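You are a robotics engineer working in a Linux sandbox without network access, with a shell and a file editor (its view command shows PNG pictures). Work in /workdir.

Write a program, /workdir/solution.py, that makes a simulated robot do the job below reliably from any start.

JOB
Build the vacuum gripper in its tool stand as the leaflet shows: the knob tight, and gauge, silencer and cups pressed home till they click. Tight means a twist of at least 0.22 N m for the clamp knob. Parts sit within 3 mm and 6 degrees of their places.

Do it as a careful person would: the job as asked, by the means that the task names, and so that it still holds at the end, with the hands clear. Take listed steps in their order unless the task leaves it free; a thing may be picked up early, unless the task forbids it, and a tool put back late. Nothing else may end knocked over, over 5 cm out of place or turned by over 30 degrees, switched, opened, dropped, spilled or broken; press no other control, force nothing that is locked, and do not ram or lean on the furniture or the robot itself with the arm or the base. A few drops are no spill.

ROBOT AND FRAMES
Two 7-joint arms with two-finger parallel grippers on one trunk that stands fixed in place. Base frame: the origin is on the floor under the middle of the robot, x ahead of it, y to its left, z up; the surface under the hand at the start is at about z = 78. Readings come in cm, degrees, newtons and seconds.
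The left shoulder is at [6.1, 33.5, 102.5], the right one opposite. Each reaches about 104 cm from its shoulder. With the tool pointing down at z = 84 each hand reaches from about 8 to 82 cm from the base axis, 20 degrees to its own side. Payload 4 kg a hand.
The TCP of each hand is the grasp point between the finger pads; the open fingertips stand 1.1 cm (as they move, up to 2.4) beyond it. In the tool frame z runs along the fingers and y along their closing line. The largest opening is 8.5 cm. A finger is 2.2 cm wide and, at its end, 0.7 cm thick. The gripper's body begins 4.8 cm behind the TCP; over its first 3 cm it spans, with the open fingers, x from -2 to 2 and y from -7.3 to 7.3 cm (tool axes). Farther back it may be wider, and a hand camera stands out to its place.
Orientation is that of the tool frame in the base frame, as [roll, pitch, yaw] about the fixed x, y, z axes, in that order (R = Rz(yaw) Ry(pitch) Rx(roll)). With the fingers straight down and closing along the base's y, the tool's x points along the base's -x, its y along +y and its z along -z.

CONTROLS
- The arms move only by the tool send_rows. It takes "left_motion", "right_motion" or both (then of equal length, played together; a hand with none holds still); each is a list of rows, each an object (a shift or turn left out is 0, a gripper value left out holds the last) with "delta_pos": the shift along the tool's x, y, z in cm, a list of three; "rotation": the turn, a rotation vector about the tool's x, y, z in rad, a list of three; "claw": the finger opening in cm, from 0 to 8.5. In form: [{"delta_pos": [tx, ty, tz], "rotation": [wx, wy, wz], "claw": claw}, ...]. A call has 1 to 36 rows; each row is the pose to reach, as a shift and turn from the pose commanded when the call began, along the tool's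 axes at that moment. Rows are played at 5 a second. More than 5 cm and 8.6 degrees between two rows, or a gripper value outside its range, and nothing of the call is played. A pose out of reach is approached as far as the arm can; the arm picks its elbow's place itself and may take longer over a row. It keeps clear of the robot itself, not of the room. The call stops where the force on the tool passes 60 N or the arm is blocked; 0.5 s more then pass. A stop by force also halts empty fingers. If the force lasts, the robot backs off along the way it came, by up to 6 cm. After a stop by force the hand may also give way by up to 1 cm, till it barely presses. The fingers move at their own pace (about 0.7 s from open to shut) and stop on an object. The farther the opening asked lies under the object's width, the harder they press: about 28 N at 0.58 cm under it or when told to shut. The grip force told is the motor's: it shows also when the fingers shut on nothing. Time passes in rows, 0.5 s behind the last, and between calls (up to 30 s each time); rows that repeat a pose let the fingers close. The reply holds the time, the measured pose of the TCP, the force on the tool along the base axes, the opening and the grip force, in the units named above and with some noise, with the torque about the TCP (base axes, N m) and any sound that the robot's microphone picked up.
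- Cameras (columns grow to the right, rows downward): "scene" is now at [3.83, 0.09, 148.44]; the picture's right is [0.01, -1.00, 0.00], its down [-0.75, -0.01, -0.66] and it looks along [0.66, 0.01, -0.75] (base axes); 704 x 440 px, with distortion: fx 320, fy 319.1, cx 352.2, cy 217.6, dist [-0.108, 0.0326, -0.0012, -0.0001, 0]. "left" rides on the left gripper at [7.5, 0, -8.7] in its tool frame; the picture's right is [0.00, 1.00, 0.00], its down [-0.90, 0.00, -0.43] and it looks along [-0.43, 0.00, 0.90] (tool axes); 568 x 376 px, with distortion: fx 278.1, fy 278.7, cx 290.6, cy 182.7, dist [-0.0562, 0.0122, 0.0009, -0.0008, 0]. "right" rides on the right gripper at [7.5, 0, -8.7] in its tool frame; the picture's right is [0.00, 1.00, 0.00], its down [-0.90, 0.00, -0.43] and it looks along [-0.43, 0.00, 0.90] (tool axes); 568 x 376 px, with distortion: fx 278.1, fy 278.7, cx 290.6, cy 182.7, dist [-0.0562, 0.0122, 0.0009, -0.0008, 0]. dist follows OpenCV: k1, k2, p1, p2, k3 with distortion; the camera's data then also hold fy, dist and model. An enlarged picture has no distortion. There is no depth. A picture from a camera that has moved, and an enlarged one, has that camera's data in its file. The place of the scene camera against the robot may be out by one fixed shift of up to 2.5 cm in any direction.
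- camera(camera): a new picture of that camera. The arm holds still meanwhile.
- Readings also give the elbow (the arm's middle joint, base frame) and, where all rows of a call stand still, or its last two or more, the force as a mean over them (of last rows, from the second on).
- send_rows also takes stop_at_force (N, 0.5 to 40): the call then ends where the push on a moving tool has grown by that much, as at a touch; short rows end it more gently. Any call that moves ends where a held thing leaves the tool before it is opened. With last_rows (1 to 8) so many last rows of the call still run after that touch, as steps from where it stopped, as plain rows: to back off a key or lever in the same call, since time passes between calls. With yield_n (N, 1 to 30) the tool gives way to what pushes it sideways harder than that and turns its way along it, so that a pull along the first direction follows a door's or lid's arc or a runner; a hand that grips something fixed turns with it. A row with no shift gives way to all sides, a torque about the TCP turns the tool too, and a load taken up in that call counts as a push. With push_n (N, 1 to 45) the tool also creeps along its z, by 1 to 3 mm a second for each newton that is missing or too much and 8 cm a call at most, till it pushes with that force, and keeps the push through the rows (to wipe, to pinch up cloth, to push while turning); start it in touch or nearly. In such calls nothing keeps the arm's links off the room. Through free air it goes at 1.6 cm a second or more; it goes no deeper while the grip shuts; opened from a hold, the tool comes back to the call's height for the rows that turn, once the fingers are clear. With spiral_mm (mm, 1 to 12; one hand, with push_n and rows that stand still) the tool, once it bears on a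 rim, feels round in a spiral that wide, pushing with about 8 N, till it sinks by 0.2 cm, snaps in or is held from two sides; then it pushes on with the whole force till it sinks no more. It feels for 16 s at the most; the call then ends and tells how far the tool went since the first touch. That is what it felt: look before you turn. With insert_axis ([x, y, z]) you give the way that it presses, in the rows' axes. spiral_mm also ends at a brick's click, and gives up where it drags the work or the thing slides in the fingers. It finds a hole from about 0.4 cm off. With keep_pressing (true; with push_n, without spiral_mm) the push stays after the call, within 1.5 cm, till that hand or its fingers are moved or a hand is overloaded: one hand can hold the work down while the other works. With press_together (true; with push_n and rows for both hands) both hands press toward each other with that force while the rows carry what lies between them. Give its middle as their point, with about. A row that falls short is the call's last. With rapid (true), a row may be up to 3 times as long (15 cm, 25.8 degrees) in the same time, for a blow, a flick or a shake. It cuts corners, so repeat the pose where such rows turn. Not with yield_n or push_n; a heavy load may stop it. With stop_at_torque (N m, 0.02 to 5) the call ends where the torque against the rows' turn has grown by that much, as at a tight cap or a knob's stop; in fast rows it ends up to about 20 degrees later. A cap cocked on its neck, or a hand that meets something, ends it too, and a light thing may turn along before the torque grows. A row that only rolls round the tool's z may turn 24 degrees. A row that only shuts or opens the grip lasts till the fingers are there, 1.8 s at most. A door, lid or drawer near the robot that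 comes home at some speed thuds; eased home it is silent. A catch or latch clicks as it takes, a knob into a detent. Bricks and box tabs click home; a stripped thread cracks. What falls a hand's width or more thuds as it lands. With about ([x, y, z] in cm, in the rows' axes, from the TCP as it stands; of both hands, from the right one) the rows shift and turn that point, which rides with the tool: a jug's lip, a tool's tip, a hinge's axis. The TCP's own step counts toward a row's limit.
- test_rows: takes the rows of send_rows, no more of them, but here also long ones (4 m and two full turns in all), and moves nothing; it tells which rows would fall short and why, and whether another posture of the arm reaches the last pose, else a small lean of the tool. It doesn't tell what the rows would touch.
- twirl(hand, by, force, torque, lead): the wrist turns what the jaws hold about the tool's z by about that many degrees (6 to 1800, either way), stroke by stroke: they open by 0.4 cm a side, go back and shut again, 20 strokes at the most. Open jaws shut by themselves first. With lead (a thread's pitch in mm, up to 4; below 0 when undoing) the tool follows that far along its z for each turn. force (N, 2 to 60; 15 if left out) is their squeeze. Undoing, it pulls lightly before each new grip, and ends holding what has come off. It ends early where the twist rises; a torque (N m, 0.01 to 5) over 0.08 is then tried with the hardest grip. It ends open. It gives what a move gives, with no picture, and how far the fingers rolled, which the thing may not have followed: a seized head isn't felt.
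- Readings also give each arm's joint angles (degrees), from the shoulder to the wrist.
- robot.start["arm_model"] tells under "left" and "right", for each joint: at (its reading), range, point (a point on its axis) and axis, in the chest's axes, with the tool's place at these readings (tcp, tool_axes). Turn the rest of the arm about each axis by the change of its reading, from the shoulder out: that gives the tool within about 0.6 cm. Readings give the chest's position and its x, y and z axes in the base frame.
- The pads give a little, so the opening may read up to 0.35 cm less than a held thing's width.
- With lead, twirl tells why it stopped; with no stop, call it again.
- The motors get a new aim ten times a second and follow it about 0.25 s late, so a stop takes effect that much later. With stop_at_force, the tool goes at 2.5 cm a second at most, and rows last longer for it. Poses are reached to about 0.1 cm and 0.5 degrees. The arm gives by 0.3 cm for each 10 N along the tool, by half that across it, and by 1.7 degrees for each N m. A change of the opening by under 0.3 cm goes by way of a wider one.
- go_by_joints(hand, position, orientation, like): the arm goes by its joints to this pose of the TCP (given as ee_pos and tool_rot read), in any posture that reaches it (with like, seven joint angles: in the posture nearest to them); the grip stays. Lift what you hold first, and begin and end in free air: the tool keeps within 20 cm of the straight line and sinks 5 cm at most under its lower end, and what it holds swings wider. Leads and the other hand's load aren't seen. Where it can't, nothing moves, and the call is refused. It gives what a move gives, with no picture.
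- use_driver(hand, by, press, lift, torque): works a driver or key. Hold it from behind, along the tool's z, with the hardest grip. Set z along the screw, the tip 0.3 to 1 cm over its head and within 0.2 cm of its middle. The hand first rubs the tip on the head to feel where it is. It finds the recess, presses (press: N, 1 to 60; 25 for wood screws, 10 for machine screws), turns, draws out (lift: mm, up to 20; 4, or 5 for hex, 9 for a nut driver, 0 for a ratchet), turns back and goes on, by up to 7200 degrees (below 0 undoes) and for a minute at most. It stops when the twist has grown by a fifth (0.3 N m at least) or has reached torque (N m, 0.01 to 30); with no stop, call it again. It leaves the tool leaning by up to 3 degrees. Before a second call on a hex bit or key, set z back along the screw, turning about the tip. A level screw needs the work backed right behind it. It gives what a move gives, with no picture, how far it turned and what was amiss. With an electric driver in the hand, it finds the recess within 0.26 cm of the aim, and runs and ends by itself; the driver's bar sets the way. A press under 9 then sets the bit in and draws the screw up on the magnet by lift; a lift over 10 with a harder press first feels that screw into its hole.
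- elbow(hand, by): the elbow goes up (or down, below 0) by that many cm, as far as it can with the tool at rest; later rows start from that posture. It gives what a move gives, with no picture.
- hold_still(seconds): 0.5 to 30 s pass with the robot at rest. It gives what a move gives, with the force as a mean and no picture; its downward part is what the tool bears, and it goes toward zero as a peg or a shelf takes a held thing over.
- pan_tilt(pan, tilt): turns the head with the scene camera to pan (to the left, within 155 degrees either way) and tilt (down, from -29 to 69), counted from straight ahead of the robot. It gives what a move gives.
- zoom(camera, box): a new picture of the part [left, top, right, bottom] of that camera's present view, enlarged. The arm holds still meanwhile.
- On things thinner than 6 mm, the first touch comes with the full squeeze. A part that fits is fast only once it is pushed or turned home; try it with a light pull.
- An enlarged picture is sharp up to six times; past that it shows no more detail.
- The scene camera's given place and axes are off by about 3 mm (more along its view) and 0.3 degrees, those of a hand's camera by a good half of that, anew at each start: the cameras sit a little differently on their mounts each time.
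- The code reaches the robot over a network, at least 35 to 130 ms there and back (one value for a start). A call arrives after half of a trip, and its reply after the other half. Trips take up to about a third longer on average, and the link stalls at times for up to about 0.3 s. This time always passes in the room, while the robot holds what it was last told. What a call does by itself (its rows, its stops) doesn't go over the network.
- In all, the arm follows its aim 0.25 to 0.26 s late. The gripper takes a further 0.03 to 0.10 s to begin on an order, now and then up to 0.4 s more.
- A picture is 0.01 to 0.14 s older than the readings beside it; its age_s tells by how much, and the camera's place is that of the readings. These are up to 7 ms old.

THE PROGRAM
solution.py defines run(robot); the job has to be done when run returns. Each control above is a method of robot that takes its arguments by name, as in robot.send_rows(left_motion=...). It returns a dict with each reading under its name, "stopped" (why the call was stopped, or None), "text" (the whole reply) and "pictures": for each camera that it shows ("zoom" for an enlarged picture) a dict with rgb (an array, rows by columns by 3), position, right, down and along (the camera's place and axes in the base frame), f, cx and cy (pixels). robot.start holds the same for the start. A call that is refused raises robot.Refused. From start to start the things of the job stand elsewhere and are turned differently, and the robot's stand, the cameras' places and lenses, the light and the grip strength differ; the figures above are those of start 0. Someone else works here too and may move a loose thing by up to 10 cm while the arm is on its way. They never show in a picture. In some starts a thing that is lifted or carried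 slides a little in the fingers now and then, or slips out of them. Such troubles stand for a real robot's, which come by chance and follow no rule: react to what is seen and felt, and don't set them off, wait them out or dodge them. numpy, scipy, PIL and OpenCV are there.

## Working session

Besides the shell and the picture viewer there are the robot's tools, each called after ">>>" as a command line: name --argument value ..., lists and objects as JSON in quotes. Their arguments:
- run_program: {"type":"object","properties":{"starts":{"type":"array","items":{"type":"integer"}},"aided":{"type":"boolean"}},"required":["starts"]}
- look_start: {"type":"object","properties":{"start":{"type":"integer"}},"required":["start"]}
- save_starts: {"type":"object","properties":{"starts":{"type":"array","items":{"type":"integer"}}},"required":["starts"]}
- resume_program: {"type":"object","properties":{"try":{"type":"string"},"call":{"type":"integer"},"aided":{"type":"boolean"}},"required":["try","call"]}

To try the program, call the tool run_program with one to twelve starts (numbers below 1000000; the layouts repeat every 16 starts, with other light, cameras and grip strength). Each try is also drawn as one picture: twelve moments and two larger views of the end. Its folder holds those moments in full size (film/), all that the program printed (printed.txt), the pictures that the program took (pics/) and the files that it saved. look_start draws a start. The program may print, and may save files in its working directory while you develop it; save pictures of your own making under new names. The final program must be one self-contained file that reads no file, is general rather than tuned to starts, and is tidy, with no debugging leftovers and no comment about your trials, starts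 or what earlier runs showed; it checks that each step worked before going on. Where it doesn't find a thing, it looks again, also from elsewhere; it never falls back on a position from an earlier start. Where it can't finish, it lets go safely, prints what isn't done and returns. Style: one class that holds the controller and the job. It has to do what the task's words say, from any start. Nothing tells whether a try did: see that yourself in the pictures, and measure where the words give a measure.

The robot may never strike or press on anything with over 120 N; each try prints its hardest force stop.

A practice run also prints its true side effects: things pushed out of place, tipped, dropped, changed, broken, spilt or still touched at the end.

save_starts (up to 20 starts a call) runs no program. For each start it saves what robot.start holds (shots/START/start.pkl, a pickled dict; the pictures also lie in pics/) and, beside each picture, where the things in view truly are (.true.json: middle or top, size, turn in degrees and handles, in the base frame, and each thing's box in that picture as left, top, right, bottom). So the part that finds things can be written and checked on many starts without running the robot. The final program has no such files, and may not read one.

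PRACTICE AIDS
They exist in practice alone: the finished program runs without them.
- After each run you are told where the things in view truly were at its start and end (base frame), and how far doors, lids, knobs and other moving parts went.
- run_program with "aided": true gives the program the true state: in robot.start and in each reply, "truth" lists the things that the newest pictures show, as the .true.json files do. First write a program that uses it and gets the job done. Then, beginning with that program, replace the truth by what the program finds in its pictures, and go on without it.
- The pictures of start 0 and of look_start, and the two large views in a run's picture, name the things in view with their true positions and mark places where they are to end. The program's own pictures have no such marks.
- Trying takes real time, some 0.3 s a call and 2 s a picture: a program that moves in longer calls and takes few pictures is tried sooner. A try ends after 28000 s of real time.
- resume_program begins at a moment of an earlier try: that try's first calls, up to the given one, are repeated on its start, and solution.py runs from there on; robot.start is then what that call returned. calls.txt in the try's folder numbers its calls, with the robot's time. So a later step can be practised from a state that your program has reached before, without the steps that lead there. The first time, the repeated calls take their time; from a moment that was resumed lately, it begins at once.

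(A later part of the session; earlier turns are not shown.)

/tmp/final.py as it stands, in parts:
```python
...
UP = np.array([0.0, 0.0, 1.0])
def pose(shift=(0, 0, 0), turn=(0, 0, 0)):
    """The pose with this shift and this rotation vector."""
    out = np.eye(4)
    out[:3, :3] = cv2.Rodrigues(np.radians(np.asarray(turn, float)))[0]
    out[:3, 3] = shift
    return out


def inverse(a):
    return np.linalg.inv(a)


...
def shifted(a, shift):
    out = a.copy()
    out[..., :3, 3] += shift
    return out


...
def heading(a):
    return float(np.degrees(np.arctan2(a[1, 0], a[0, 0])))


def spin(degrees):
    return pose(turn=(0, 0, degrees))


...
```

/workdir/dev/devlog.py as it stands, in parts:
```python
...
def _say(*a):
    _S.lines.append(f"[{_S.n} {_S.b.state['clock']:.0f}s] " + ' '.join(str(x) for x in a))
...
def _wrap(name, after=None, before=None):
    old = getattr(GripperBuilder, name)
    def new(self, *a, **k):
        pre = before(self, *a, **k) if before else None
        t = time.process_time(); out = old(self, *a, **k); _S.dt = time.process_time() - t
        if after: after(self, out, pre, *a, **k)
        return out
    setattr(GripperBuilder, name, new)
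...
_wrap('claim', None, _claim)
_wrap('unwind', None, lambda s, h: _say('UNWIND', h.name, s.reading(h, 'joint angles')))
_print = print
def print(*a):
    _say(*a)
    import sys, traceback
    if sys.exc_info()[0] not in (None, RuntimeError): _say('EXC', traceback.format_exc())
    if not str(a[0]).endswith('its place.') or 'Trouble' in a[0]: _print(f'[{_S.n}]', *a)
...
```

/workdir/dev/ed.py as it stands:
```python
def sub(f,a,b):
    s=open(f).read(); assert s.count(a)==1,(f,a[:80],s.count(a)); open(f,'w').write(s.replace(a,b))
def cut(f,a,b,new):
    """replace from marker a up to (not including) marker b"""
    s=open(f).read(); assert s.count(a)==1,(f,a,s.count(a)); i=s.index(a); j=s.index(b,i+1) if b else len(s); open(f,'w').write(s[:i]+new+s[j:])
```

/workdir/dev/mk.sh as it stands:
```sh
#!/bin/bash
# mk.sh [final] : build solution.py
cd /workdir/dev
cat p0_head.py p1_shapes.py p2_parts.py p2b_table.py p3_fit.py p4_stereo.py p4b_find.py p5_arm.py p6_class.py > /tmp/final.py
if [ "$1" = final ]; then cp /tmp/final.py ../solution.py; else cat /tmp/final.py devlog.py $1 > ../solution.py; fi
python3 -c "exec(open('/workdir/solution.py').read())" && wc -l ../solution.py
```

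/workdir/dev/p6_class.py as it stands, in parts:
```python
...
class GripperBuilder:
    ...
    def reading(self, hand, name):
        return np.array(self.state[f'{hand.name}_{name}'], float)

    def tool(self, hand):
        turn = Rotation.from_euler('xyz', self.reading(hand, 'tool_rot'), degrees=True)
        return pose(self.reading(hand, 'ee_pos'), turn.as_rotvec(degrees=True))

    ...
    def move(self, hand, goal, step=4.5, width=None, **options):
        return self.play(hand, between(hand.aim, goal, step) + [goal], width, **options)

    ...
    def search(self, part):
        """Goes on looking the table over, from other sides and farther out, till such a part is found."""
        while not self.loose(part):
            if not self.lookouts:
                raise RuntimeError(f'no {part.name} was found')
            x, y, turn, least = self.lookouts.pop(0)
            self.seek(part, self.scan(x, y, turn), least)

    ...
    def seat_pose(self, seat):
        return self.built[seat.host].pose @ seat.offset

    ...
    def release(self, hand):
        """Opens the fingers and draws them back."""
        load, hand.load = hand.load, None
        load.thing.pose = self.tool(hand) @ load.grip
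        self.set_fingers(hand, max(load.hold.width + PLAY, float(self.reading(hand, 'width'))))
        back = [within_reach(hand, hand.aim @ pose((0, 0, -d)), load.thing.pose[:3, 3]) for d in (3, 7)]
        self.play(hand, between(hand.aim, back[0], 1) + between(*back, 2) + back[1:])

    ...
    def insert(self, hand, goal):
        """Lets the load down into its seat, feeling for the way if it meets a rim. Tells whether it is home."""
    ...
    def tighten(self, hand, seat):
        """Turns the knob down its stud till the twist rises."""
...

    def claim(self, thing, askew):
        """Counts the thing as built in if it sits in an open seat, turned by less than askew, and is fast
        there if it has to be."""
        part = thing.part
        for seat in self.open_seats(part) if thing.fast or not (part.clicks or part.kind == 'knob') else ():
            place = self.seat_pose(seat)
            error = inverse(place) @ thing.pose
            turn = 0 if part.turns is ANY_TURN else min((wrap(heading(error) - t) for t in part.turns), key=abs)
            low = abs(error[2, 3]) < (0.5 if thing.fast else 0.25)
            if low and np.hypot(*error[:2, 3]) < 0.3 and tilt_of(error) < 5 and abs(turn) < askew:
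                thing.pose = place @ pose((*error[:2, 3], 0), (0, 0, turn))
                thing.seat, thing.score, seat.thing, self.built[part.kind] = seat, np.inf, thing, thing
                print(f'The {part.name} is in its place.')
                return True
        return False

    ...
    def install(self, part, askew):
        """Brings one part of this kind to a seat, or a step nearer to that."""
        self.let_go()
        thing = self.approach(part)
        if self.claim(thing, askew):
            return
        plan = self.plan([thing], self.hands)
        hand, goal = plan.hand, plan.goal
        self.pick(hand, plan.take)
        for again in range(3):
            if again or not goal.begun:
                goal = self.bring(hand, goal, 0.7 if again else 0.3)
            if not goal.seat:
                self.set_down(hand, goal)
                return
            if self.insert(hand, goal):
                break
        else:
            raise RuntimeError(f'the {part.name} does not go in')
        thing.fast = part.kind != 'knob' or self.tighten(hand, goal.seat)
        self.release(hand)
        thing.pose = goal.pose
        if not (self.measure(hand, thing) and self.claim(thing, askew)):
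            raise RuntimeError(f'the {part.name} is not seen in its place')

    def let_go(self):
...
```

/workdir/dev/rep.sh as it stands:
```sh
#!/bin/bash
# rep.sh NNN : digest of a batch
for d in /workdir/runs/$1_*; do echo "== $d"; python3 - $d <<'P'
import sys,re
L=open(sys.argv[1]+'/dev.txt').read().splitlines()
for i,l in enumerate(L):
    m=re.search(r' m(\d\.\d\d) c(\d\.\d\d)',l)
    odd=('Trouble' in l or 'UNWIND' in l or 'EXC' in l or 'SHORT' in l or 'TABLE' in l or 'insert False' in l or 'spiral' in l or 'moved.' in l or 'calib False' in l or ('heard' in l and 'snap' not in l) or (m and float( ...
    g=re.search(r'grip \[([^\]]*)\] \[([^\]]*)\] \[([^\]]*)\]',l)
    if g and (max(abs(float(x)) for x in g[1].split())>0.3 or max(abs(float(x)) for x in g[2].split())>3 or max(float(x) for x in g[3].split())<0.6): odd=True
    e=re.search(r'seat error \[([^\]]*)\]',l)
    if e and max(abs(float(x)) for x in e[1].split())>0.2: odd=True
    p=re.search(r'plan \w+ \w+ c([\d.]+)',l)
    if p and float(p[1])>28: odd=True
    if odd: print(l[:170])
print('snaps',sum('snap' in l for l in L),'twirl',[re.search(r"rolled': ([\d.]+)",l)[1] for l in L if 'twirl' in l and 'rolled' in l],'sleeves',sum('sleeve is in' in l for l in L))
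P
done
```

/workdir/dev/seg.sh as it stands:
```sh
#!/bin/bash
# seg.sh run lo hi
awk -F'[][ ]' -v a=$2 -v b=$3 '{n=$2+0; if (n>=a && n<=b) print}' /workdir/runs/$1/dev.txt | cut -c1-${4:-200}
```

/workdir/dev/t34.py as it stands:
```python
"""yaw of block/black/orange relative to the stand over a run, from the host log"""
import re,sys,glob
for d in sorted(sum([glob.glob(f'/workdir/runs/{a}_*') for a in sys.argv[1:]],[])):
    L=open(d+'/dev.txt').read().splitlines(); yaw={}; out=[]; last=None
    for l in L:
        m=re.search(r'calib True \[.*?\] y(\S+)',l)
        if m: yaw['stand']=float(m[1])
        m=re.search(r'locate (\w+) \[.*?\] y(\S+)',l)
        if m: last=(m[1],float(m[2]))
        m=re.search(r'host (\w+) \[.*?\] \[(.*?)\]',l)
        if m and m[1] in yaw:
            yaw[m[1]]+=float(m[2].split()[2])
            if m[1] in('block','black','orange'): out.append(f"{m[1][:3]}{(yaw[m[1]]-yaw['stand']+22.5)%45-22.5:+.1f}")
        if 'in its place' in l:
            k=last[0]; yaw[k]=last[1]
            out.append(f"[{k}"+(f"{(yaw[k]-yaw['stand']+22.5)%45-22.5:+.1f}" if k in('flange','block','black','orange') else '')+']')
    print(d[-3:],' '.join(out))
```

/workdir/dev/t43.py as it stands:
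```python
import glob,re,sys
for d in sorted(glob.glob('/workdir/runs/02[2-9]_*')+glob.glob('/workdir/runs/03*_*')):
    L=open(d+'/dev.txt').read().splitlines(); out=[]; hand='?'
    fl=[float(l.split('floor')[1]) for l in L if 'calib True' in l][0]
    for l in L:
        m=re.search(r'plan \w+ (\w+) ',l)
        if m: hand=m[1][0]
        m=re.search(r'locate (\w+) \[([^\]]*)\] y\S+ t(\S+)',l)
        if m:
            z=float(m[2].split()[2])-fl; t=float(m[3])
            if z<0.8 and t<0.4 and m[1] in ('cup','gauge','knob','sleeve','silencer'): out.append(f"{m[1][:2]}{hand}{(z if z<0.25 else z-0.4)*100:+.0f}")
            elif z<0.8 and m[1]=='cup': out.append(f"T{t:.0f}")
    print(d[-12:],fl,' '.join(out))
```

```bash
cd /workdir; dev/rep.sh 027; dev/seg.sh 027_start168 140 200; cd dev; python3 t34.py 027; python3 t43.py | tail -4
```

```text
== /workdir/runs/027_start167
[392 838s]   seat error [-0.01  0.05  0.21] y-120.0 t0.0
snaps 6 twirl ['800.0', '800.0', '551.0'] sleeves 4
== /workdir/runs/027_start168
[155 280s] Trouble: the hand was stopped above the black cross arm.
[205 369s] plan knob left c24.5 hold(0, 0, 1.2) take [74.3  3.9 80.9] y120 lean[-9. -5.] -> TABLE [33.2  0.2 80.9] y40 lean[-6.  8.] (0.6s)
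[210 374s] plan knob left c24.5 hold(0, 0, 1.2) take [74.4  3.9 81.1] y120 lean[-9. -5.] -> TABLE [36.8 -0.2 80.9] y-140 lean[ 6. -8.] (0.9s)
[291 676s]   seat error [0.05 0.   0.24] y16.3 t0.0
snaps 6 twirl ['800.0', '740.0', '630.0'] sleeves 4
== /workdir/runs/027_start170
[25 37s] calib False [67.98  6.34 77.96] y97.3 t1.2 [(array([ 7.5,  0. , -8.7]), array([-0., -0.,  0.])), (array([ 7.5,  0. , -8.7]), array([-0., -0.,  0.]))] floor 78.0
[340 770s] plan sleeve right c56.3 hold(0, 0, 1.0) take [ 52.2 -29.   80.8] y165 lean[-0.  0.] -> TABLE [36.4  0.2 80.8] y165 lean[0. 0.] (19.8s)
[345 796s] plan sleeve right c60.4 hold(0, 0, 1.0) take [ 52.1 -28.9  80.8] y165 lean[-1. -5.] -> TABLE [36.9 -0.8 80.8] y-95 lean[ 5. -0.] (17.0s)
snaps 6 twirl ['790.0', '730.0', '656.0'] sleeves 4
== /workdir/runs/027_start171
[180 323s]   grip [-0.11  0.01  0.07] [ 0.  -3.3 -0.2] [0.78 0.95 0.95] w 2.17 34.8
[189 336s] plan knob left c31.1 hold(0, 0, 1.2) take [76.2 -1.6 80.9] y120 lean[-13.  -8.] -> TABLE [37.2  0.4 80.9] y60 lean[-13.   8.] (1.3s)
[194 344s] plan knob left c30.7 hold(0, 0, 1.2) take [76.3 -1.4 80.9] y105 lean[-19.  -5.] -> TABLE [41.6 -0.4 80.8] y-135 lean[ 14. -14.] (1.2s)
[267 652s]   grip [-0.01  0.    0.6 ] [-0. -0.  0.] [0.17 0.67 0.72] w 1.74 34.9
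[335 790s] plan sleeve right c28.9 hold(0, 0, 1.4) take [57.6 -4.8 81.5] y90 lean[-20.  -0.] -> seat [62.6  9.5 87.5] y-92 lean[20. -1.] (34.8s)
snaps 6 twirl ['800.0', '800.0', '592.0'] sleeves 4
[140 260s]   insert True err [ 0.03 -0.04  0.11] F [ 0.1 -0.5 -2.2] calls 2
[145 264s]   locate block [58.98  1.57 80.29] y24.9 t0.0 moved [ 0.03 -0.02  0.1 ] m0.91 c0.64
[145 264s]   host flange [0.03 0.01 0.  ] [ 0.  0. -0.] 0.88
[145 264s]   seat error [-0.01 -0.04  0.1 ] y-0.3 t0.0
[145 264s] The ejector block is in its place.
[145 264s] plan black left c3.2 hold(1.3, 0, 0.9) take [68.3 27.8 81. ] y-90 lean[-0. -0.] -> seat [58.5  0.3 85.2] y70 lean[0. 0.] (0.7s)
[150 270s]   locate black [68.31 26.55 78.39] y90.1 t0.2 moved [0.   0.1  0.04] m0.91 c0.89
[150 270s] plan black left c3.1 hold(1.3, 0, 0.9) take [68.3 27.9 81. ] y-90 lean[-0.  0.] -> seat [59.4  2.8 85.2] y-110 lean[0. 0.] (0.7s)
[151 270s] elbow {'hand': 'left', 'by': 25} ->  {}
[155 280s] Trouble: the hand was stopped above the black cross arm.
[163 293s] recovered sleeve [ 48. -10.] t0 1.74; sleeve [ 61. -34.] t0 1.72; sleeve [ 51. -42.] t0 1.70; sleeve [ 62. -29.] t0 1.70; knob [74.  4.] t0 1.68; silencer [ 57. -29.] t0 1.65; cup [ 66. -35
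[163 293s] plan black left c15.7 hold(-4.3, 0, 0.9) take [65.7 18.3 80.9] y93 lean[-0. -0.] -> seat [60.5  5.6 85.2] y-110 lean[0. 0.] (4.7s)
[168 311s]   locate black [65.5  22.57 78.37] y92.7 t0.0 moved [-0.06  0.01  0.08] m0.90 c0.89
[168 311s] plan black left c14.6 hold(-1.3, 0, 0.9) take [65.9 21.3 81.3] y93 lean[-0. 10.] -> seat [58.5  0.4 85.6] y70 lean[0. 0.] (4.0s)
[176 328s]   grip [0.02 0.06 0.01] [-0.  -0.2  0.1] [0.76 0.81 0.81] w 2.21 38.4
[176 328s]   host block [-0.09 -0.01  0.  ] [ 0.  0. -0.] 0.98
[178 333s]   insert True err [ 0.09 -0.06  0.03] F [ 1.2  1.  -0.3] calls 2
[183 337s]   locate black [58.96  1.48 82.59] y69.9 t0.2 moved [ 0.06 -0.04  0.  ] m0.81 c0.78
[183 337s]   host block [-0.   -0.01  0.  ] [0.  0.  0.2] 0.96
[183 337s]   seat error [-0.   -0.07  0.  ] y-0.1 t0.2
[183 337s] The black cross arm is in its place.
[183 337s] plan orange left c3.5 hold(4.3, 0, 0.9) take [61.6 22.2 80.9] y90 lean[-0.  0.] -> seat [63.   0.  85.2] y160 lean[0. 0.] (0.4s)
[188 342s]   locate orange [61.59 26.44 78.43] y-89.9 t0.2 moved [-0.   -0.04  0.11] m0.91 c0.83
[188 342s] plan orange left c3.5 hold(4.3, 0, 0.9) take [61.6 22.1 81. ] y90 lean[0. 0.] -> seat [63.   0.  85.2] y160 lean[0. 0.] (0.4s)
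[196 356s]   grip [0.02 0.01 0.  ] [0.  0.2 0.1] [0.83 0.87 0.87] w 2.21 38.4
[196 356s]   host black [0.01 0.03 0.  ] [0.  0.  0.2] 0.85
[199 361s] send_rows {'push_n': 9} ->  {}
[200 364s]   insert True err [0.11 0.   0.23] F [-1.5  1.4 13. ] calls 4
167 [flange-0.2] [block-0.3] blo-0.3 blo-0.2 [black-0.6] bla-0.6 bla-0.5 [orange-0.9] [knob] blo-0.4 blo+0.4 [gauge] blo+0.4 blo+0.5 [silencer] ora-0.3 ora-0.2 [sleeve] bla+0.4 bla-0.8 [sleeve] bla-0.8 bla-0.6 [sleeve] ora-0.6 ora-0.6 [sleeve] ora-0.8 ora-0.8 [cup] bla-0.9 bla-0.9 [cup] bla-1.2 bla-1.2 [cup] ora-0.9 ora-0.7 [cup]
168 [flange-0.2] [block-0.5] blo-0.5 blo-0.3 [black-0.5] bla-0.3 bla-0.8 [orange-1.0] [knob] blo-0.2 blo+0.1 [gauge] blo+0.4 blo+0.5 [silencer] ora-0.1 ora-0.2 [sleeve] bla-1.3 bla-0.9 [sleeve] ora-0.0 ora-0.3 [sleeve] bla-1.1 bla-2.2 [sleeve] bla-2.4 bla-2.8 [cup] ora-1.0 ora-1.6 [cup] ora-1.5 ora-1.6 [cup] bla-3.3 bla-3.4 [cup]
170 [flange+0.0] [block-0.1] blo-0.1 blo-0.2 [black+0.0] bla+0.0 bla+0.0 [orange+0.0] [knob] blo+0.6 blo+1.1 [gauge] blo+1.0 blo+1.0 [silencer] ora+0.4 ora+0.6 [sleeve] bla+1.0 bla+0.4 [sleeve] bla+0.4 bla+0.9 [sleeve] ora+0.6 ora+0.5 [sleeve] bla+1.0 bla+0.3 [cup] ora+0.2 ora+0.3 [cup] bla+0.4 bla+1.2 [cup] ora+0.4 ora+0.4 [cup]
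171 [flange+0.0] [block-0.1] blo-0.1 blo-0.1 [black-0.4] bla-0.3 bla-0.4 [orange-0.4] [knob] blo+0.6 blo+0.3 [gauge] blo+0.1 blo+0.3 [silencer] bla-0.2 bla-1.2 [sleeve] bla-1.1 bla-0.8 [sleeve] ora-1.0 ora-0.9 [sleeve] ora-1.0 ora-1.0 [sleeve] bla-0.8 bla-1.2 [cup] bla-0.7 bla-1.4 [cup] ora-1.3 ora-1.3 [cup] ora-1.0 ora-1.1 [cup]
027_start167 77.986 knl+8 gar+5 slr+6 slr+4 slr+12 slr+6 cur+0 cur+1 cur+7 cur+3
027_start168 77.99 knl+21 knl+10 gar-2 sir+14 slr+3 slr+8 slr+8 slr+6 cur+5 cur+5 cur+5 cur+4
027_start170 77.99 knl+8 gar-5 slr+6 slr-8 slr+5 slr+7 sll+11 cul+7 cul+10 cur-1 cur+4
027_start171 77.992 knl+12 knl+6 gar+4 slr+10 slr+8 slr+11 slr+8 cur+3 cur+5 cur+4 cur+7
```

```bash
cd /workdir/dev; cat t34.py; for n in 022 023 024 025 026; do python3 t34.py $n; done | sed 's/\[flange.*\[silencer\]//' | cut -c1-260
```

```text
"""yaw of block/black/orange relative to the stand over a run, from the host log"""
import re,sys,glob
for d in sorted(sum([glob.glob(f'/workdir/runs/{a}_*') for a in sys.argv[1:]],[])):
    L=open(d+'/dev.txt').read().splitlines(); yaw={}; out=[]; last=None
    for l in L:
        m=re.search(r'calib True \[.*?\] y(\S+)',l)
        if m: yaw['stand']=float(m[1])
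        m=re.search(r'locate (\w+) \[.*?\] y(\S+)',l)
        if m: last=(m[1],float(m[2]))
        m=re.search(r'host (\w+) \[.*?\] \[(.*?)\]',l)
        if m and m[1] in yaw:
            yaw[m[1]]+=float(m[2].split()[2])
            if m[1] in('block','black','orange'): out.append(f"{m[1][:3]}{(yaw[m[1]]-yaw['stand']+22.5)%45-22.5:+.1f}")
        if 'in its place' in l:
            k=last[0]; yaw[k]=last[1]
            out.append(f"[{k}"+(f"{(yaw[k]-yaw['stand']+22.5)%45-22.5:+.1f}" if k in('flange','block','black','orange') else '')+']')
    print(d[-3:],' '.join(out))
150  bla+1.0 bla+0.0 [sleeve] ora-1.0 ora-0.9 [sleeve] bla-0.1 bla-0.2 [sleeve] ora-1.0 ora-1.3 [sleeve] bla-0.4 bla-1.2 [cup] ora-1.8 ora-1.2 [cup] bla-0.7 bla-0.4 [cup] ora-0.9 ora-0.9 [cup]
151  ora+1.6 ora+1.7 [sleeve] bla+1.6 bla+0.3 [sleeve] bla+0.2 bla+0.0 [sleeve] ora+0.4 ora+0.8 [sleeve] ora+0.8 ora+0.4 [cup] bla+0.0 bla+0.3 [cup] bla+0.2 bla-0.5 [cup] ora+0.2 ora+0.8 [cup]
152  bla-0.9 bla-0.8 [sleeve] ora-0.2 ora-0.7 [sleeve] ora-1.0 ora-0.1 [sleeve] bla-0.4 bla-2.1 [sleeve] bla-2.0 bla-1.8 [cup] ora-0.7 ora-0.9 [cup] bla-2.2 bla-2.2 [cup] ora-1.3 ora-1.0 [cup]
154  ora+1.3 ora+1.2 [sleeve] bla+1.3 bla+0.5 [sleeve] bla+0.5 bla+0.3 [sleeve] ora+0.2 ora-0.6 [sleeve] ora-0.5 ora-0.3 [cup] bla-0.4 bla-0.7 [cup] ora-1.1 ora-1.0 [cup] bla-0.7 bla-0.4 [cup]
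153  bla-0.9 bla-1.2 [sleeve] ora-1.2 ora-0.2 [sleeve] bla-0.3 bla-0.1 [sleeve] ora-0.1 ora-0.7 [sleeve] ora-0.6 ora-0.2 [cup] bla-0.3 bla-0.5 [cup] bla-0.5 bla-0.7 [cup] ora-0.4 ora-0.8 [cup]
155  ora-0.2 ora-0.3 [sleeve] bla+0.2 bla+0.0 [sleeve] bla-0.1 bla-1.1 [sleeve] ora-1.1 ora-1.0 [sleeve] bla-0.7 bla-0.9 [cup] bla-0.9 bla-0.7 [cup] ora-0.9 ora-0.8 [cup] ora-1.1 ora-1.3 [cup]
157  ora+0.6 ora+0.4 [sleeve] ora+0.4 ora+1.0 [sleeve] bla+1.2 bla+1.1 [sleeve] bla+0.9 bla+1.0 [sleeve] ora+0.5 ora+0.8 [cup] bla+1.3 bla-0.1 bla+0.2 bla-0.2 bla-0.3 bla-0.9 bla-1.2 [cup] bla-1.2 bla-1.7 [cup] ora-0.3 ora-0.3 [cup]
158  bla-0.7 bla-2.0 [sleeve] ora-3.2 ora-3.0 [sleeve] ora-3.0 ora-2.9 [sleeve] bla-1.8 bla-2.1 [sleeve] ora-3.5 ora-3.6 [cup] bla-2.2 bla-2.3 [cup] ora-4.3 ora-4.6 [cup] bla-3.1 bla-3.0 [cup]
159  ora-0.8 ora-0.8 [sleeve] bla-0.1 bla-0.7 [sleeve] bla-0.9 bla-1.1 [sleeve] ora-1.3 ora-1.6 [sleeve] ora-1.8 ora-1.3 [cup] bla-1.5 bla-1.5 [cup] bla-1.6 bla-1.2 [cup] ora-1.6 ora-1.8 [cup]
161  bla-1.1 bla-0.1 [sleeve] bla-0.9 bla-1.2 [sleeve] ora-1.0 ora-1.2 [sleeve] ora-1.1 ora-1.2 [sleeve] bla-1.3 bla-1.5 [cup] ora-1.1 ora-0.7 [cup] bla-1.2 bla-0.2 bla+0.1 [cup] ora-0.9 ora-1.0 [cup]
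173  bla+1.4 bla+0.3 [sleeve] ora-0.3 ora-0.3 [sleeve] bla+0.1 bla+0.2 [sleeve] ora-0.2 ora+0.0 [sleeve] ora-0.3 ora+0.0 [cup] bla-0.3 bla-0.3 [cup] bla-0.2 bla-0.5 [cup] ora-0.6 ora-0.6 [cup]
174  ora-0.5 ora-0.6 [sleeve] bla-0.1 bla+0.8 [sleeve] bla+0.8 bla+0.7 [sleeve] ora-0.2 ora-0.9 [sleeve] bla+0.0 bla-0.1 [cup] ora-0.7 ora-0.6 [cup] ora-0.9 ora-0.4 [cup] bla+0.1 bla+0.5 [cup]
160 [flange-0.8] [block-0.7] blo-0.7 blo-0.7 [black-0.5] bla-0.1 bla-0.2 [orange+0.2] [knob]
162  bla+0.9 bla+0.4 [sleeve] ora+1.4 ora+1.8 [sleeve] bla+1.2 bla+1.1 [sleeve] ora+2.2 ora+2.3 [sleeve] ora+1.6 ora+1.7 [cup] bla+0.6 bla+1.0 [cup] ora+1.6 ora+1.4 [cup] bla+0.9 bla+1.0 [cup]
163  bla+0.9 bla+0.5 [sleeve] ora-1.0 ora-1.0 [sleeve] bla+0.1 bla-0.5 [sleeve] ora-0.9 ora-0.2 [sleeve] bla+0.1 bla+0.3 [cup] ora-0.7 ora-0.3 [cup] bla+0.8 bla+0.7 [cup] ora-0.1 ora-0.4 [cup]
169  bla-0.1 bla-0.8 [sleeve] ora-0.5 ora+0.1 [sleeve] ora+0.2 ora-0.3 [sleeve] bla-0.5 bla-0.2 [sleeve] ora-0.2 ora-0.0 [cup] bla-0.2 bla-0.6 [cup] bla-0.5 bla-0.1 [cup] ora-0.0 ora+0.2 [cup]
164  bla-0.1 bla+0.0 [sleeve] ora+0.6 ora+0.4 [sleeve] ora+0.2 ora+0.8 [sleeve] bla-0.1 bla-0.5 [sleeve] bla-0.4 bla+0.0 [cup] ora+0.4 ora-0.4 [cup] ora-0.2 ora-0.2 [cup] bla+0.0 bla+0.5 [cup]
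165  ora+0.6 ora+0.7 [sleeve] bla+0.5 bla+1.2 [sleeve] bla+1.7 bla+0.6 [sleeve] ora-0.3 ora-1.4 [sleeve] bla-0.6 bla-0.6 [cup] bla-0.5 bla-0.8 [cup] ora-1.4 ora-1.1 [cup] ora-0.5 ora-0.4 [cup]
166  ora-0.1 ora-0.0 [sleeve] bla+0.5 bla+0.3 [sleeve] bla+0.3 bla+0.3 [sleeve] ora+0.2 ora+0.6 [sleeve] ora+1.0 ora+1.2 [cup] bla+1.0 bla+0.0 [cup] bla+0.1 bla-0.3 [cup] ora+0.7 ora-0.3 ora-0.3 ora-0.3 [cup]
176  ora+1.7 ora+1.7 [sleeve] bla+0.9 bla-0.2 [sleeve] bla-0.4 bla-0.4 [sleeve] ora+0.0 ora+0.6 [sleeve] bla-0.3 bla-1.4 [cup] ora+0.1 ora+0.0 ora+0.1 [cup] bla-1.2 bla-1.2 [cup] ora-0.5 ora-0.5 [cup]
```

```bash
cd /workdir/dev; python3 - <<'E'
import sys; sys.path.insert(0,'/workdir/dev')
from ed import *
sub('p6_class.py',"""    def claim(self, thing, askew):""","""    def straighten(self, hand, seat):
        \"\"\"With the load on a nipple, turns that cross arm back within its play if it has crept out of square.\"\"\"
        host = self.built[seat.host]
        error = heading(inverse(self.built['stand'].pose) @ host.pose) % 90 - 45
        shift = np.radians(error) * np.cross(self.seat_pose(seat)[:3, 3] - host.pose[:3, 3], UP)
        if abs(error) > 0.9 and not self.move(hand, shifted(self.tool(hand), shift), 0.1, stop_at_force=8):
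            host.pose = host.pose @ spin(-error)

    def claim(self, thing, askew):""")
sub('p6_class.py',"""        thing.fast = part.kind != 'knob' or self.tighten(hand, goal.seat)
        self.release(hand)
        thing.pose = goal.pose
""","""        thing.fast = part.kind != 'knob' or self.tighten(hand, goal.seat)
        if part.kind in ('sleeve', 'cup'):
            self.straighten(hand, goal.seat)
        self.release(hand)
        thing.pose = self.seat_pose(goal.seat) @ goal.turn
""")
sub('devlog.py',"_wrap('unwind',","""_wrap('straighten', lambda s, o, p, h, seat: _S.n > p[0] and _say('  STRAIGHTEN', seat.host, round(p[1], 1), 'F', p[2], s.reading(h, 'contact_force'), 'went', (s.tool(h)[:3, 3] - p[3]).round(2)), lambda s, h, seat: (_S.n, heading(inverse(s.built['stand'].pose) @ s.built[seat.host].pose) % 90 - 45, s.reading(h, 'contact_force'), s.tool(h)[:3, 3]))
_wrap('unwind',""")
sub('t34.py',"""        if 'in its place' in l:""","""        m=re.search(r'STRAIGHTEN (\\w+) (\\S+)',l)
        if m: yaw[m[1]]-=float(m[2]); out.append('S')
        if 'in its place' in l:""")
sub('rep.sh',"'UNWIND' in l or","'UNWIND' in l or 'STRAIGHTEN' in l or")
E
./mk.sh; python3 - <<'E'
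import numpy as np
# sign check: arm at +47 deg, nipple at ray; shift should turn it clockwise
ray=7.2*np.array([np.cos(np.radians(47)),np.sin(np.radians(47)),0]); s=np.radians(2)*np.cross(ray,[0,0,1]); p=ray+s; print(np.degrees(np.arctan2(p[1],p[0])))
E
```

```text
1838 ../solution.py
45.000811719768464
```

>>> run_program --starts '[190,184,172,192]'

```text
start 190: the program ran to its end; ended at 980 s after 434 calls; force stops 0; side effects: none; picture: runs/028_start190/film.png
truly, at the start (base frame, cm): tool stand middle [59.0, 10.9, 78.8], turned 46.0 degrees; tool flange middle [47.4, 29.3, 81.8], turned -157.0 degrees; ejector block middle [46.8, 44.8, 79.9], turned -83.0 degrees; black cross arm middle [71.9, 19.2, 80.1], turned -87.0 degrees; orange cross arm middle [60.3, 38.9, 80.5], turned 98.0 degrees; spacer sleeve middle [42.4, -9.0, 78.9], turned 167.0 degrees; spacer sleeve middle [43.1, 1.4, 78.9], turned -110.0 degrees; spacer sleeve middle [64.9, -23.8, 79.3], turned -20.0 degrees; spacer sleeve middle [60.2, -7.3, 79.3], turned 175.0 degrees; clamp knob middle [50.3, -4.1, 79.3], turned -105.0 degrees; vacuum gauge middle [53.1, -18.6, 80.4], turned 2.0 degrees; bronze silencer middle [55.7, -8.1, 80.5], turned 106.0 degrees; suction cup middle [58.4, -2.9, 79.7], turned 96.0 degrees; suction cup middle [41.7, 6.5, 79.3], turned -163.0 degrees; suction cup middle [64.7, -17.9, 79.7], turned -57.0 degrees; suction cup middle [53.1, -26.3, 79.7], turned 37.0 degrees
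truly, at the end (base frame, cm): tool stand middle [59.0, 10.9, 78.8], turned 46.0 degrees; tool flange middle [59.0, 10.9, 82.2], turned -135.0 degrees; ejector block middle [59.0, 10.9, 81.7], turned 45.0 degrees; black cross arm middle [59.0, 10.9, 84.7], turned 90.0 degrees; orange cross arm middle [59.0, 10.9, 84.7], turned -180.0 degrees; spacer sleeve middle [59.0, 3.7, 84.9], turned 168.0 degrees; spacer sleeve middle [51.8, 10.8, 84.9], turned -11.0 degrees; spacer sleeve middle [66.1, 11.0, 84.9], turned 129.0 degrees; spacer sleeve middle [58.9, 18.0, 84.9], turned -111.0 degrees; clamp knob middle [59.0, 10.9, 84.9], turned -105.0 degrees; vacuum gauge middle [55.1, 7.0, 83.6], turned 47.0 degrees; bronze silencer middle [63.0, 14.9, 83.7], turned -176.0 degrees; suction cup middle [58.9, 18.1, 87.2], turned 53.0 degrees; suction cup middle [59.0, 3.7, 87.2], turned -133.0 degrees; suction cup middle [66.1, 10.9, 87.2], turned -27.0 degrees; suction cup middle [51.7, 10.9, 87.2], turned 23.0 degrees
[434] The vacuum gripper is built.
real 1100 cpu 215 MB 250

start 184: the program ran to its end; ended at 1424 s after 553 calls; force stops 0; side effects: none; picture: runs/028_start184/film.png
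truly, at the start (base frame, cm): tool stand middle [58.9, 1.6, 78.8], turned 25.0 degrees; tool flange middle [54.8, 17.3, 81.8], turned -90.0 degrees; ejector block middle [55.1, 29.8, 79.9], turned -110.0 degrees; black cross arm middle [68.3, 26.5, 80.5], turned -90.0 degrees; orange cross arm middle [61.6, 26.5, 80.5], turned -90.0 degrees; spacer sleeve middle [62.2, -29.3, 79.3], turned -149.0 degrees; spacer sleeve middle [48.2, -10.0, 78.9], turned -51.0 degrees; spacer sleeve middle [50.6, -42.1, 79.3], turned 91.0 degrees; spacer sleeve middle [60.9, -34.3, 79.3], turned 98.0 degrees; clamp knob middle [74.5, 3.7, 79.0], turned 176.0 degrees; vacuum gauge middle [67.0, -22.4, 80.4], turned 103.0 degrees; bronze silencer middle [57.1, -29.2, 80.5], turned 103.0 degrees; suction cup middle [64.3, -12.4, 79.3], turned 128.0 degrees; suction cup middle [78.5, -20.0, 79.3], turned -42.0 degrees; suction cup middle [66.1, -34.8, 79.7], turned -127.0 degrees; suction cup middle [71.2, -29.2, 79.7], turned 101.0 degrees
truly, at the end (base frame, cm): tool stand middle [58.9, 1.6, 78.8], turned 25.0 degrees; tool flange middle [58.9, 1.6, 82.2], turned 26.0 degrees; ejector block middle [58.9, 1.6, 81.7], turned 25.0 degrees; black cross arm middle [58.9, 1.6, 84.7], turned 71.0 degrees; orange cross arm middle [58.9, 1.6, 84.7], turned 161.0 degrees; spacer sleeve middle [56.5, -5.2, 84.9], turned -112.0 degrees; spacer sleeve middle [52.1, 4.0, 84.9], turned -82.0 degrees; spacer sleeve middle [61.3, 8.4, 84.9], turned 162.0 degrees; spacer sleeve middle [65.7, -0.7, 84.9], turned 94.0 degrees; clamp knob middle [58.9, 1.6, 84.9], turned -103.0 degrees; vacuum gauge middle [53.9, -0.8, 83.6], turned 28.0 degrees; bronze silencer middle [64.0, 4.0, 83.7], turned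 179.0 degrees; suction cup middle [52.1, 4.0, 87.2], turned 79.0 degrees; suction cup middle [65.7, -0.8, 87.2], turned -91.0 degrees; suction cup middle [56.5, -5.2, 87.2], turned -117.0 degrees; suction cup middle [61.3, 8.4, 87.2], turned 97.0 degrees
[149] Trouble: the ejector block is not seen in its place.
[251] Trouble: the black cross arm slipped out of the fingers.
[553] The vacuum gripper is built.
real 1719 cpu 470 MB 257

start 172: the program ran to its end; ended at 923 s after 420 calls; force stops 0; side effects: none; picture: runs/028_start172/film.png
truly, at the start (base frame, cm): tool stand middle [68.0, 10.3, 78.8], turned 87.0 degrees; tool flange middle [53.4, 10.7, 81.4], turned -168.0 degrees; ejector block middle [58.8, 41.1, 79.9], turned -90.0 degrees; black cross arm middle [83.0, 36.1, 80.1], turned 120.0 degrees; orange cross arm middle [66.6, 36.5, 80.5], turned -90.0 degrees; spacer sleeve middle [60.8, -4.0, 78.9], turned 68.0 degrees; spacer sleeve middle [52.7, -14.9, 78.9], turned -125.0 degrees; spacer sleeve middle [72.4, -7.9, 79.3], turned -25.0 degrees; spacer sleeve middle [59.5, -32.8, 79.3], turned -27.0 degrees; clamp knob middle [55.1, -1.7, 78.9], turned 55.0 degrees; vacuum gauge middle [73.2, -23.7, 80.4], turned -17.0 degrees; bronze silencer middle [70.2, -14.8, 80.5], turned 57.0 degrees; suction cup middle [52.6, -21.6, 79.3], turned -94.0 degrees; suction cup middle [77.3, 0.7, 79.3], turned -3.0 degrees; suction cup middle [74.5, -14.6, 79.7], turned -95.0 degrees; suction cup middle [63.3, -18.1, 79.7], turned 34.0 degrees
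truly, at the end (base frame, cm): tool stand middle [68.0, 10.3, 78.8], turned 87.0 degrees; tool flange middle [68.0, 10.3, 82.2], turned -94.0 degrees; ejector block middle [68.0, 10.3, 81.7], turned 86.0 degrees; black cross arm middle [68.0, 10.3, 84.7], turned 131.0 degrees; orange cross arm middle [68.0, 10.3, 84.7], turned -139.0 degrees; spacer sleeve middle [62.7, 5.6, 84.9], turned 19.0 degrees; spacer sleeve middle [73.5, 15.1, 84.9], turned -112.0 degrees; spacer sleeve middle [72.8, 4.9, 84.9], turned -89.0 degrees; spacer sleeve middle [63.3, 15.7, 84.9], turned 114.0 degrees; clamp knob middle [68.0, 10.3, 84.9], turned 21.0 degrees; vacuum gauge middle [67.6, 4.8, 83.6], turned 92.0 degrees; bronze silencer middle [68.4, 15.9, 83.7], turned 87.0 degrees; suction cup middle [73.5, 15.1, 87.2], turned -98.0 degrees; suction cup middle [72.8, 4.9, 87.2], turned 9.0 degrees; suction cup middle [63.3, 15.7, 87.2], turned -83.0 degrees; suction cup middle [62.6, 5.6, 87.2], turned 31.0 degrees
[420] The vacuum gripper is built.
real 982 cpu 169 MB 244

start 192: the program ran to its end; ended at 1135 s after 482 calls; force stops 0; side effects: none; picture: runs/028_start192/film.png
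truly, at the start (base frame, cm): tool stand middle [67.0, -2.2, 78.8], turned -86.0 degrees; tool flange middle [77.9, 8.4, 81.4], turned -88.0 degrees; ejector block middle [58.8, 31.1, 79.9], turned -90.0 degrees; black cross arm middle [55.5, 10.1, 80.1], turned -4.0 degrees; orange cross arm middle [66.6, 26.5, 80.5], turned -90.0 degrees; spacer sleeve middle [73.5, -15.1, 78.9], turned 43.0 degrees; spacer sleeve middle [64.6, -23.1, 79.3], turned -20.0 degrees; spacer sleeve middle [56.3, -33.6, 79.3], turned -44.0 degrees; spacer sleeve middle [60.3, -39.1, 79.3], turned -24.0 degrees; clamp knob middle [79.0, -9.3, 78.9], turned 74.0 degrees; vacuum gauge middle [67.9, -41.8, 80.4], turned -14.0 degrees; bronze silencer middle [52.9, -27.4, 80.1], turned -94.0 degrees; suction cup middle [51.3, -10.6, 79.3], turned 97.0 degrees; suction cup middle [64.3, -17.9, 79.7], turned -109.0 degrees; suction cup middle [70.1, -33.1, 79.7], turned 115.0 degrees; suction cup middle [52.9, -40.9, 79.5], turned -136.0 degrees
truly, at the end (base frame, cm): tool stand middle [60.5, -4.0, 78.8], turned -85.0 degrees; tool flange middle [60.5, -4.0, 82.2], turned -85.0 degrees; ejector block middle [60.4, -4.0, 81.7], turned -85.0 degrees; black cross arm middle [60.4, -4.0, 84.7], turned -41.0 degrees; orange cross arm middle [60.4, -4.0, 84.7], turned 50.0 degrees; spacer sleeve middle [65.1, 1.4, 84.9], turned 169.0 degrees; spacer sleeve middle [65.9, -8.7, 84.9], turned 88.0 degrees; spacer sleeve middle [55.8, -9.5, 84.9], turned -41.0 degrees; spacer sleeve middle [55.0, 0.8, 84.9], turned 23.0 degrees; clamp knob middle [60.5, -4.0, 84.9], turned -166.0 degrees; vacuum gauge middle [59.9, 1.6, 83.6], turned -84.0 degrees; bronze silencer middle [60.9, -9.5, 83.7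], turned 4.0 degrees; suction cup middle [55.0, 0.7, 87.2], turned 146.0 degrees; suction cup middle [65.9, -8.7, 87.2], turned -164.0 degrees; suction cup middle [55.8, -9.5, 87.2], turned -105.0 degrees; suction cup middle [65.1, 1.5, 87.2], turned 154.0 degrees
[482] The vacuum gripper is built.
real 1268 cpu 274 MB 253
```

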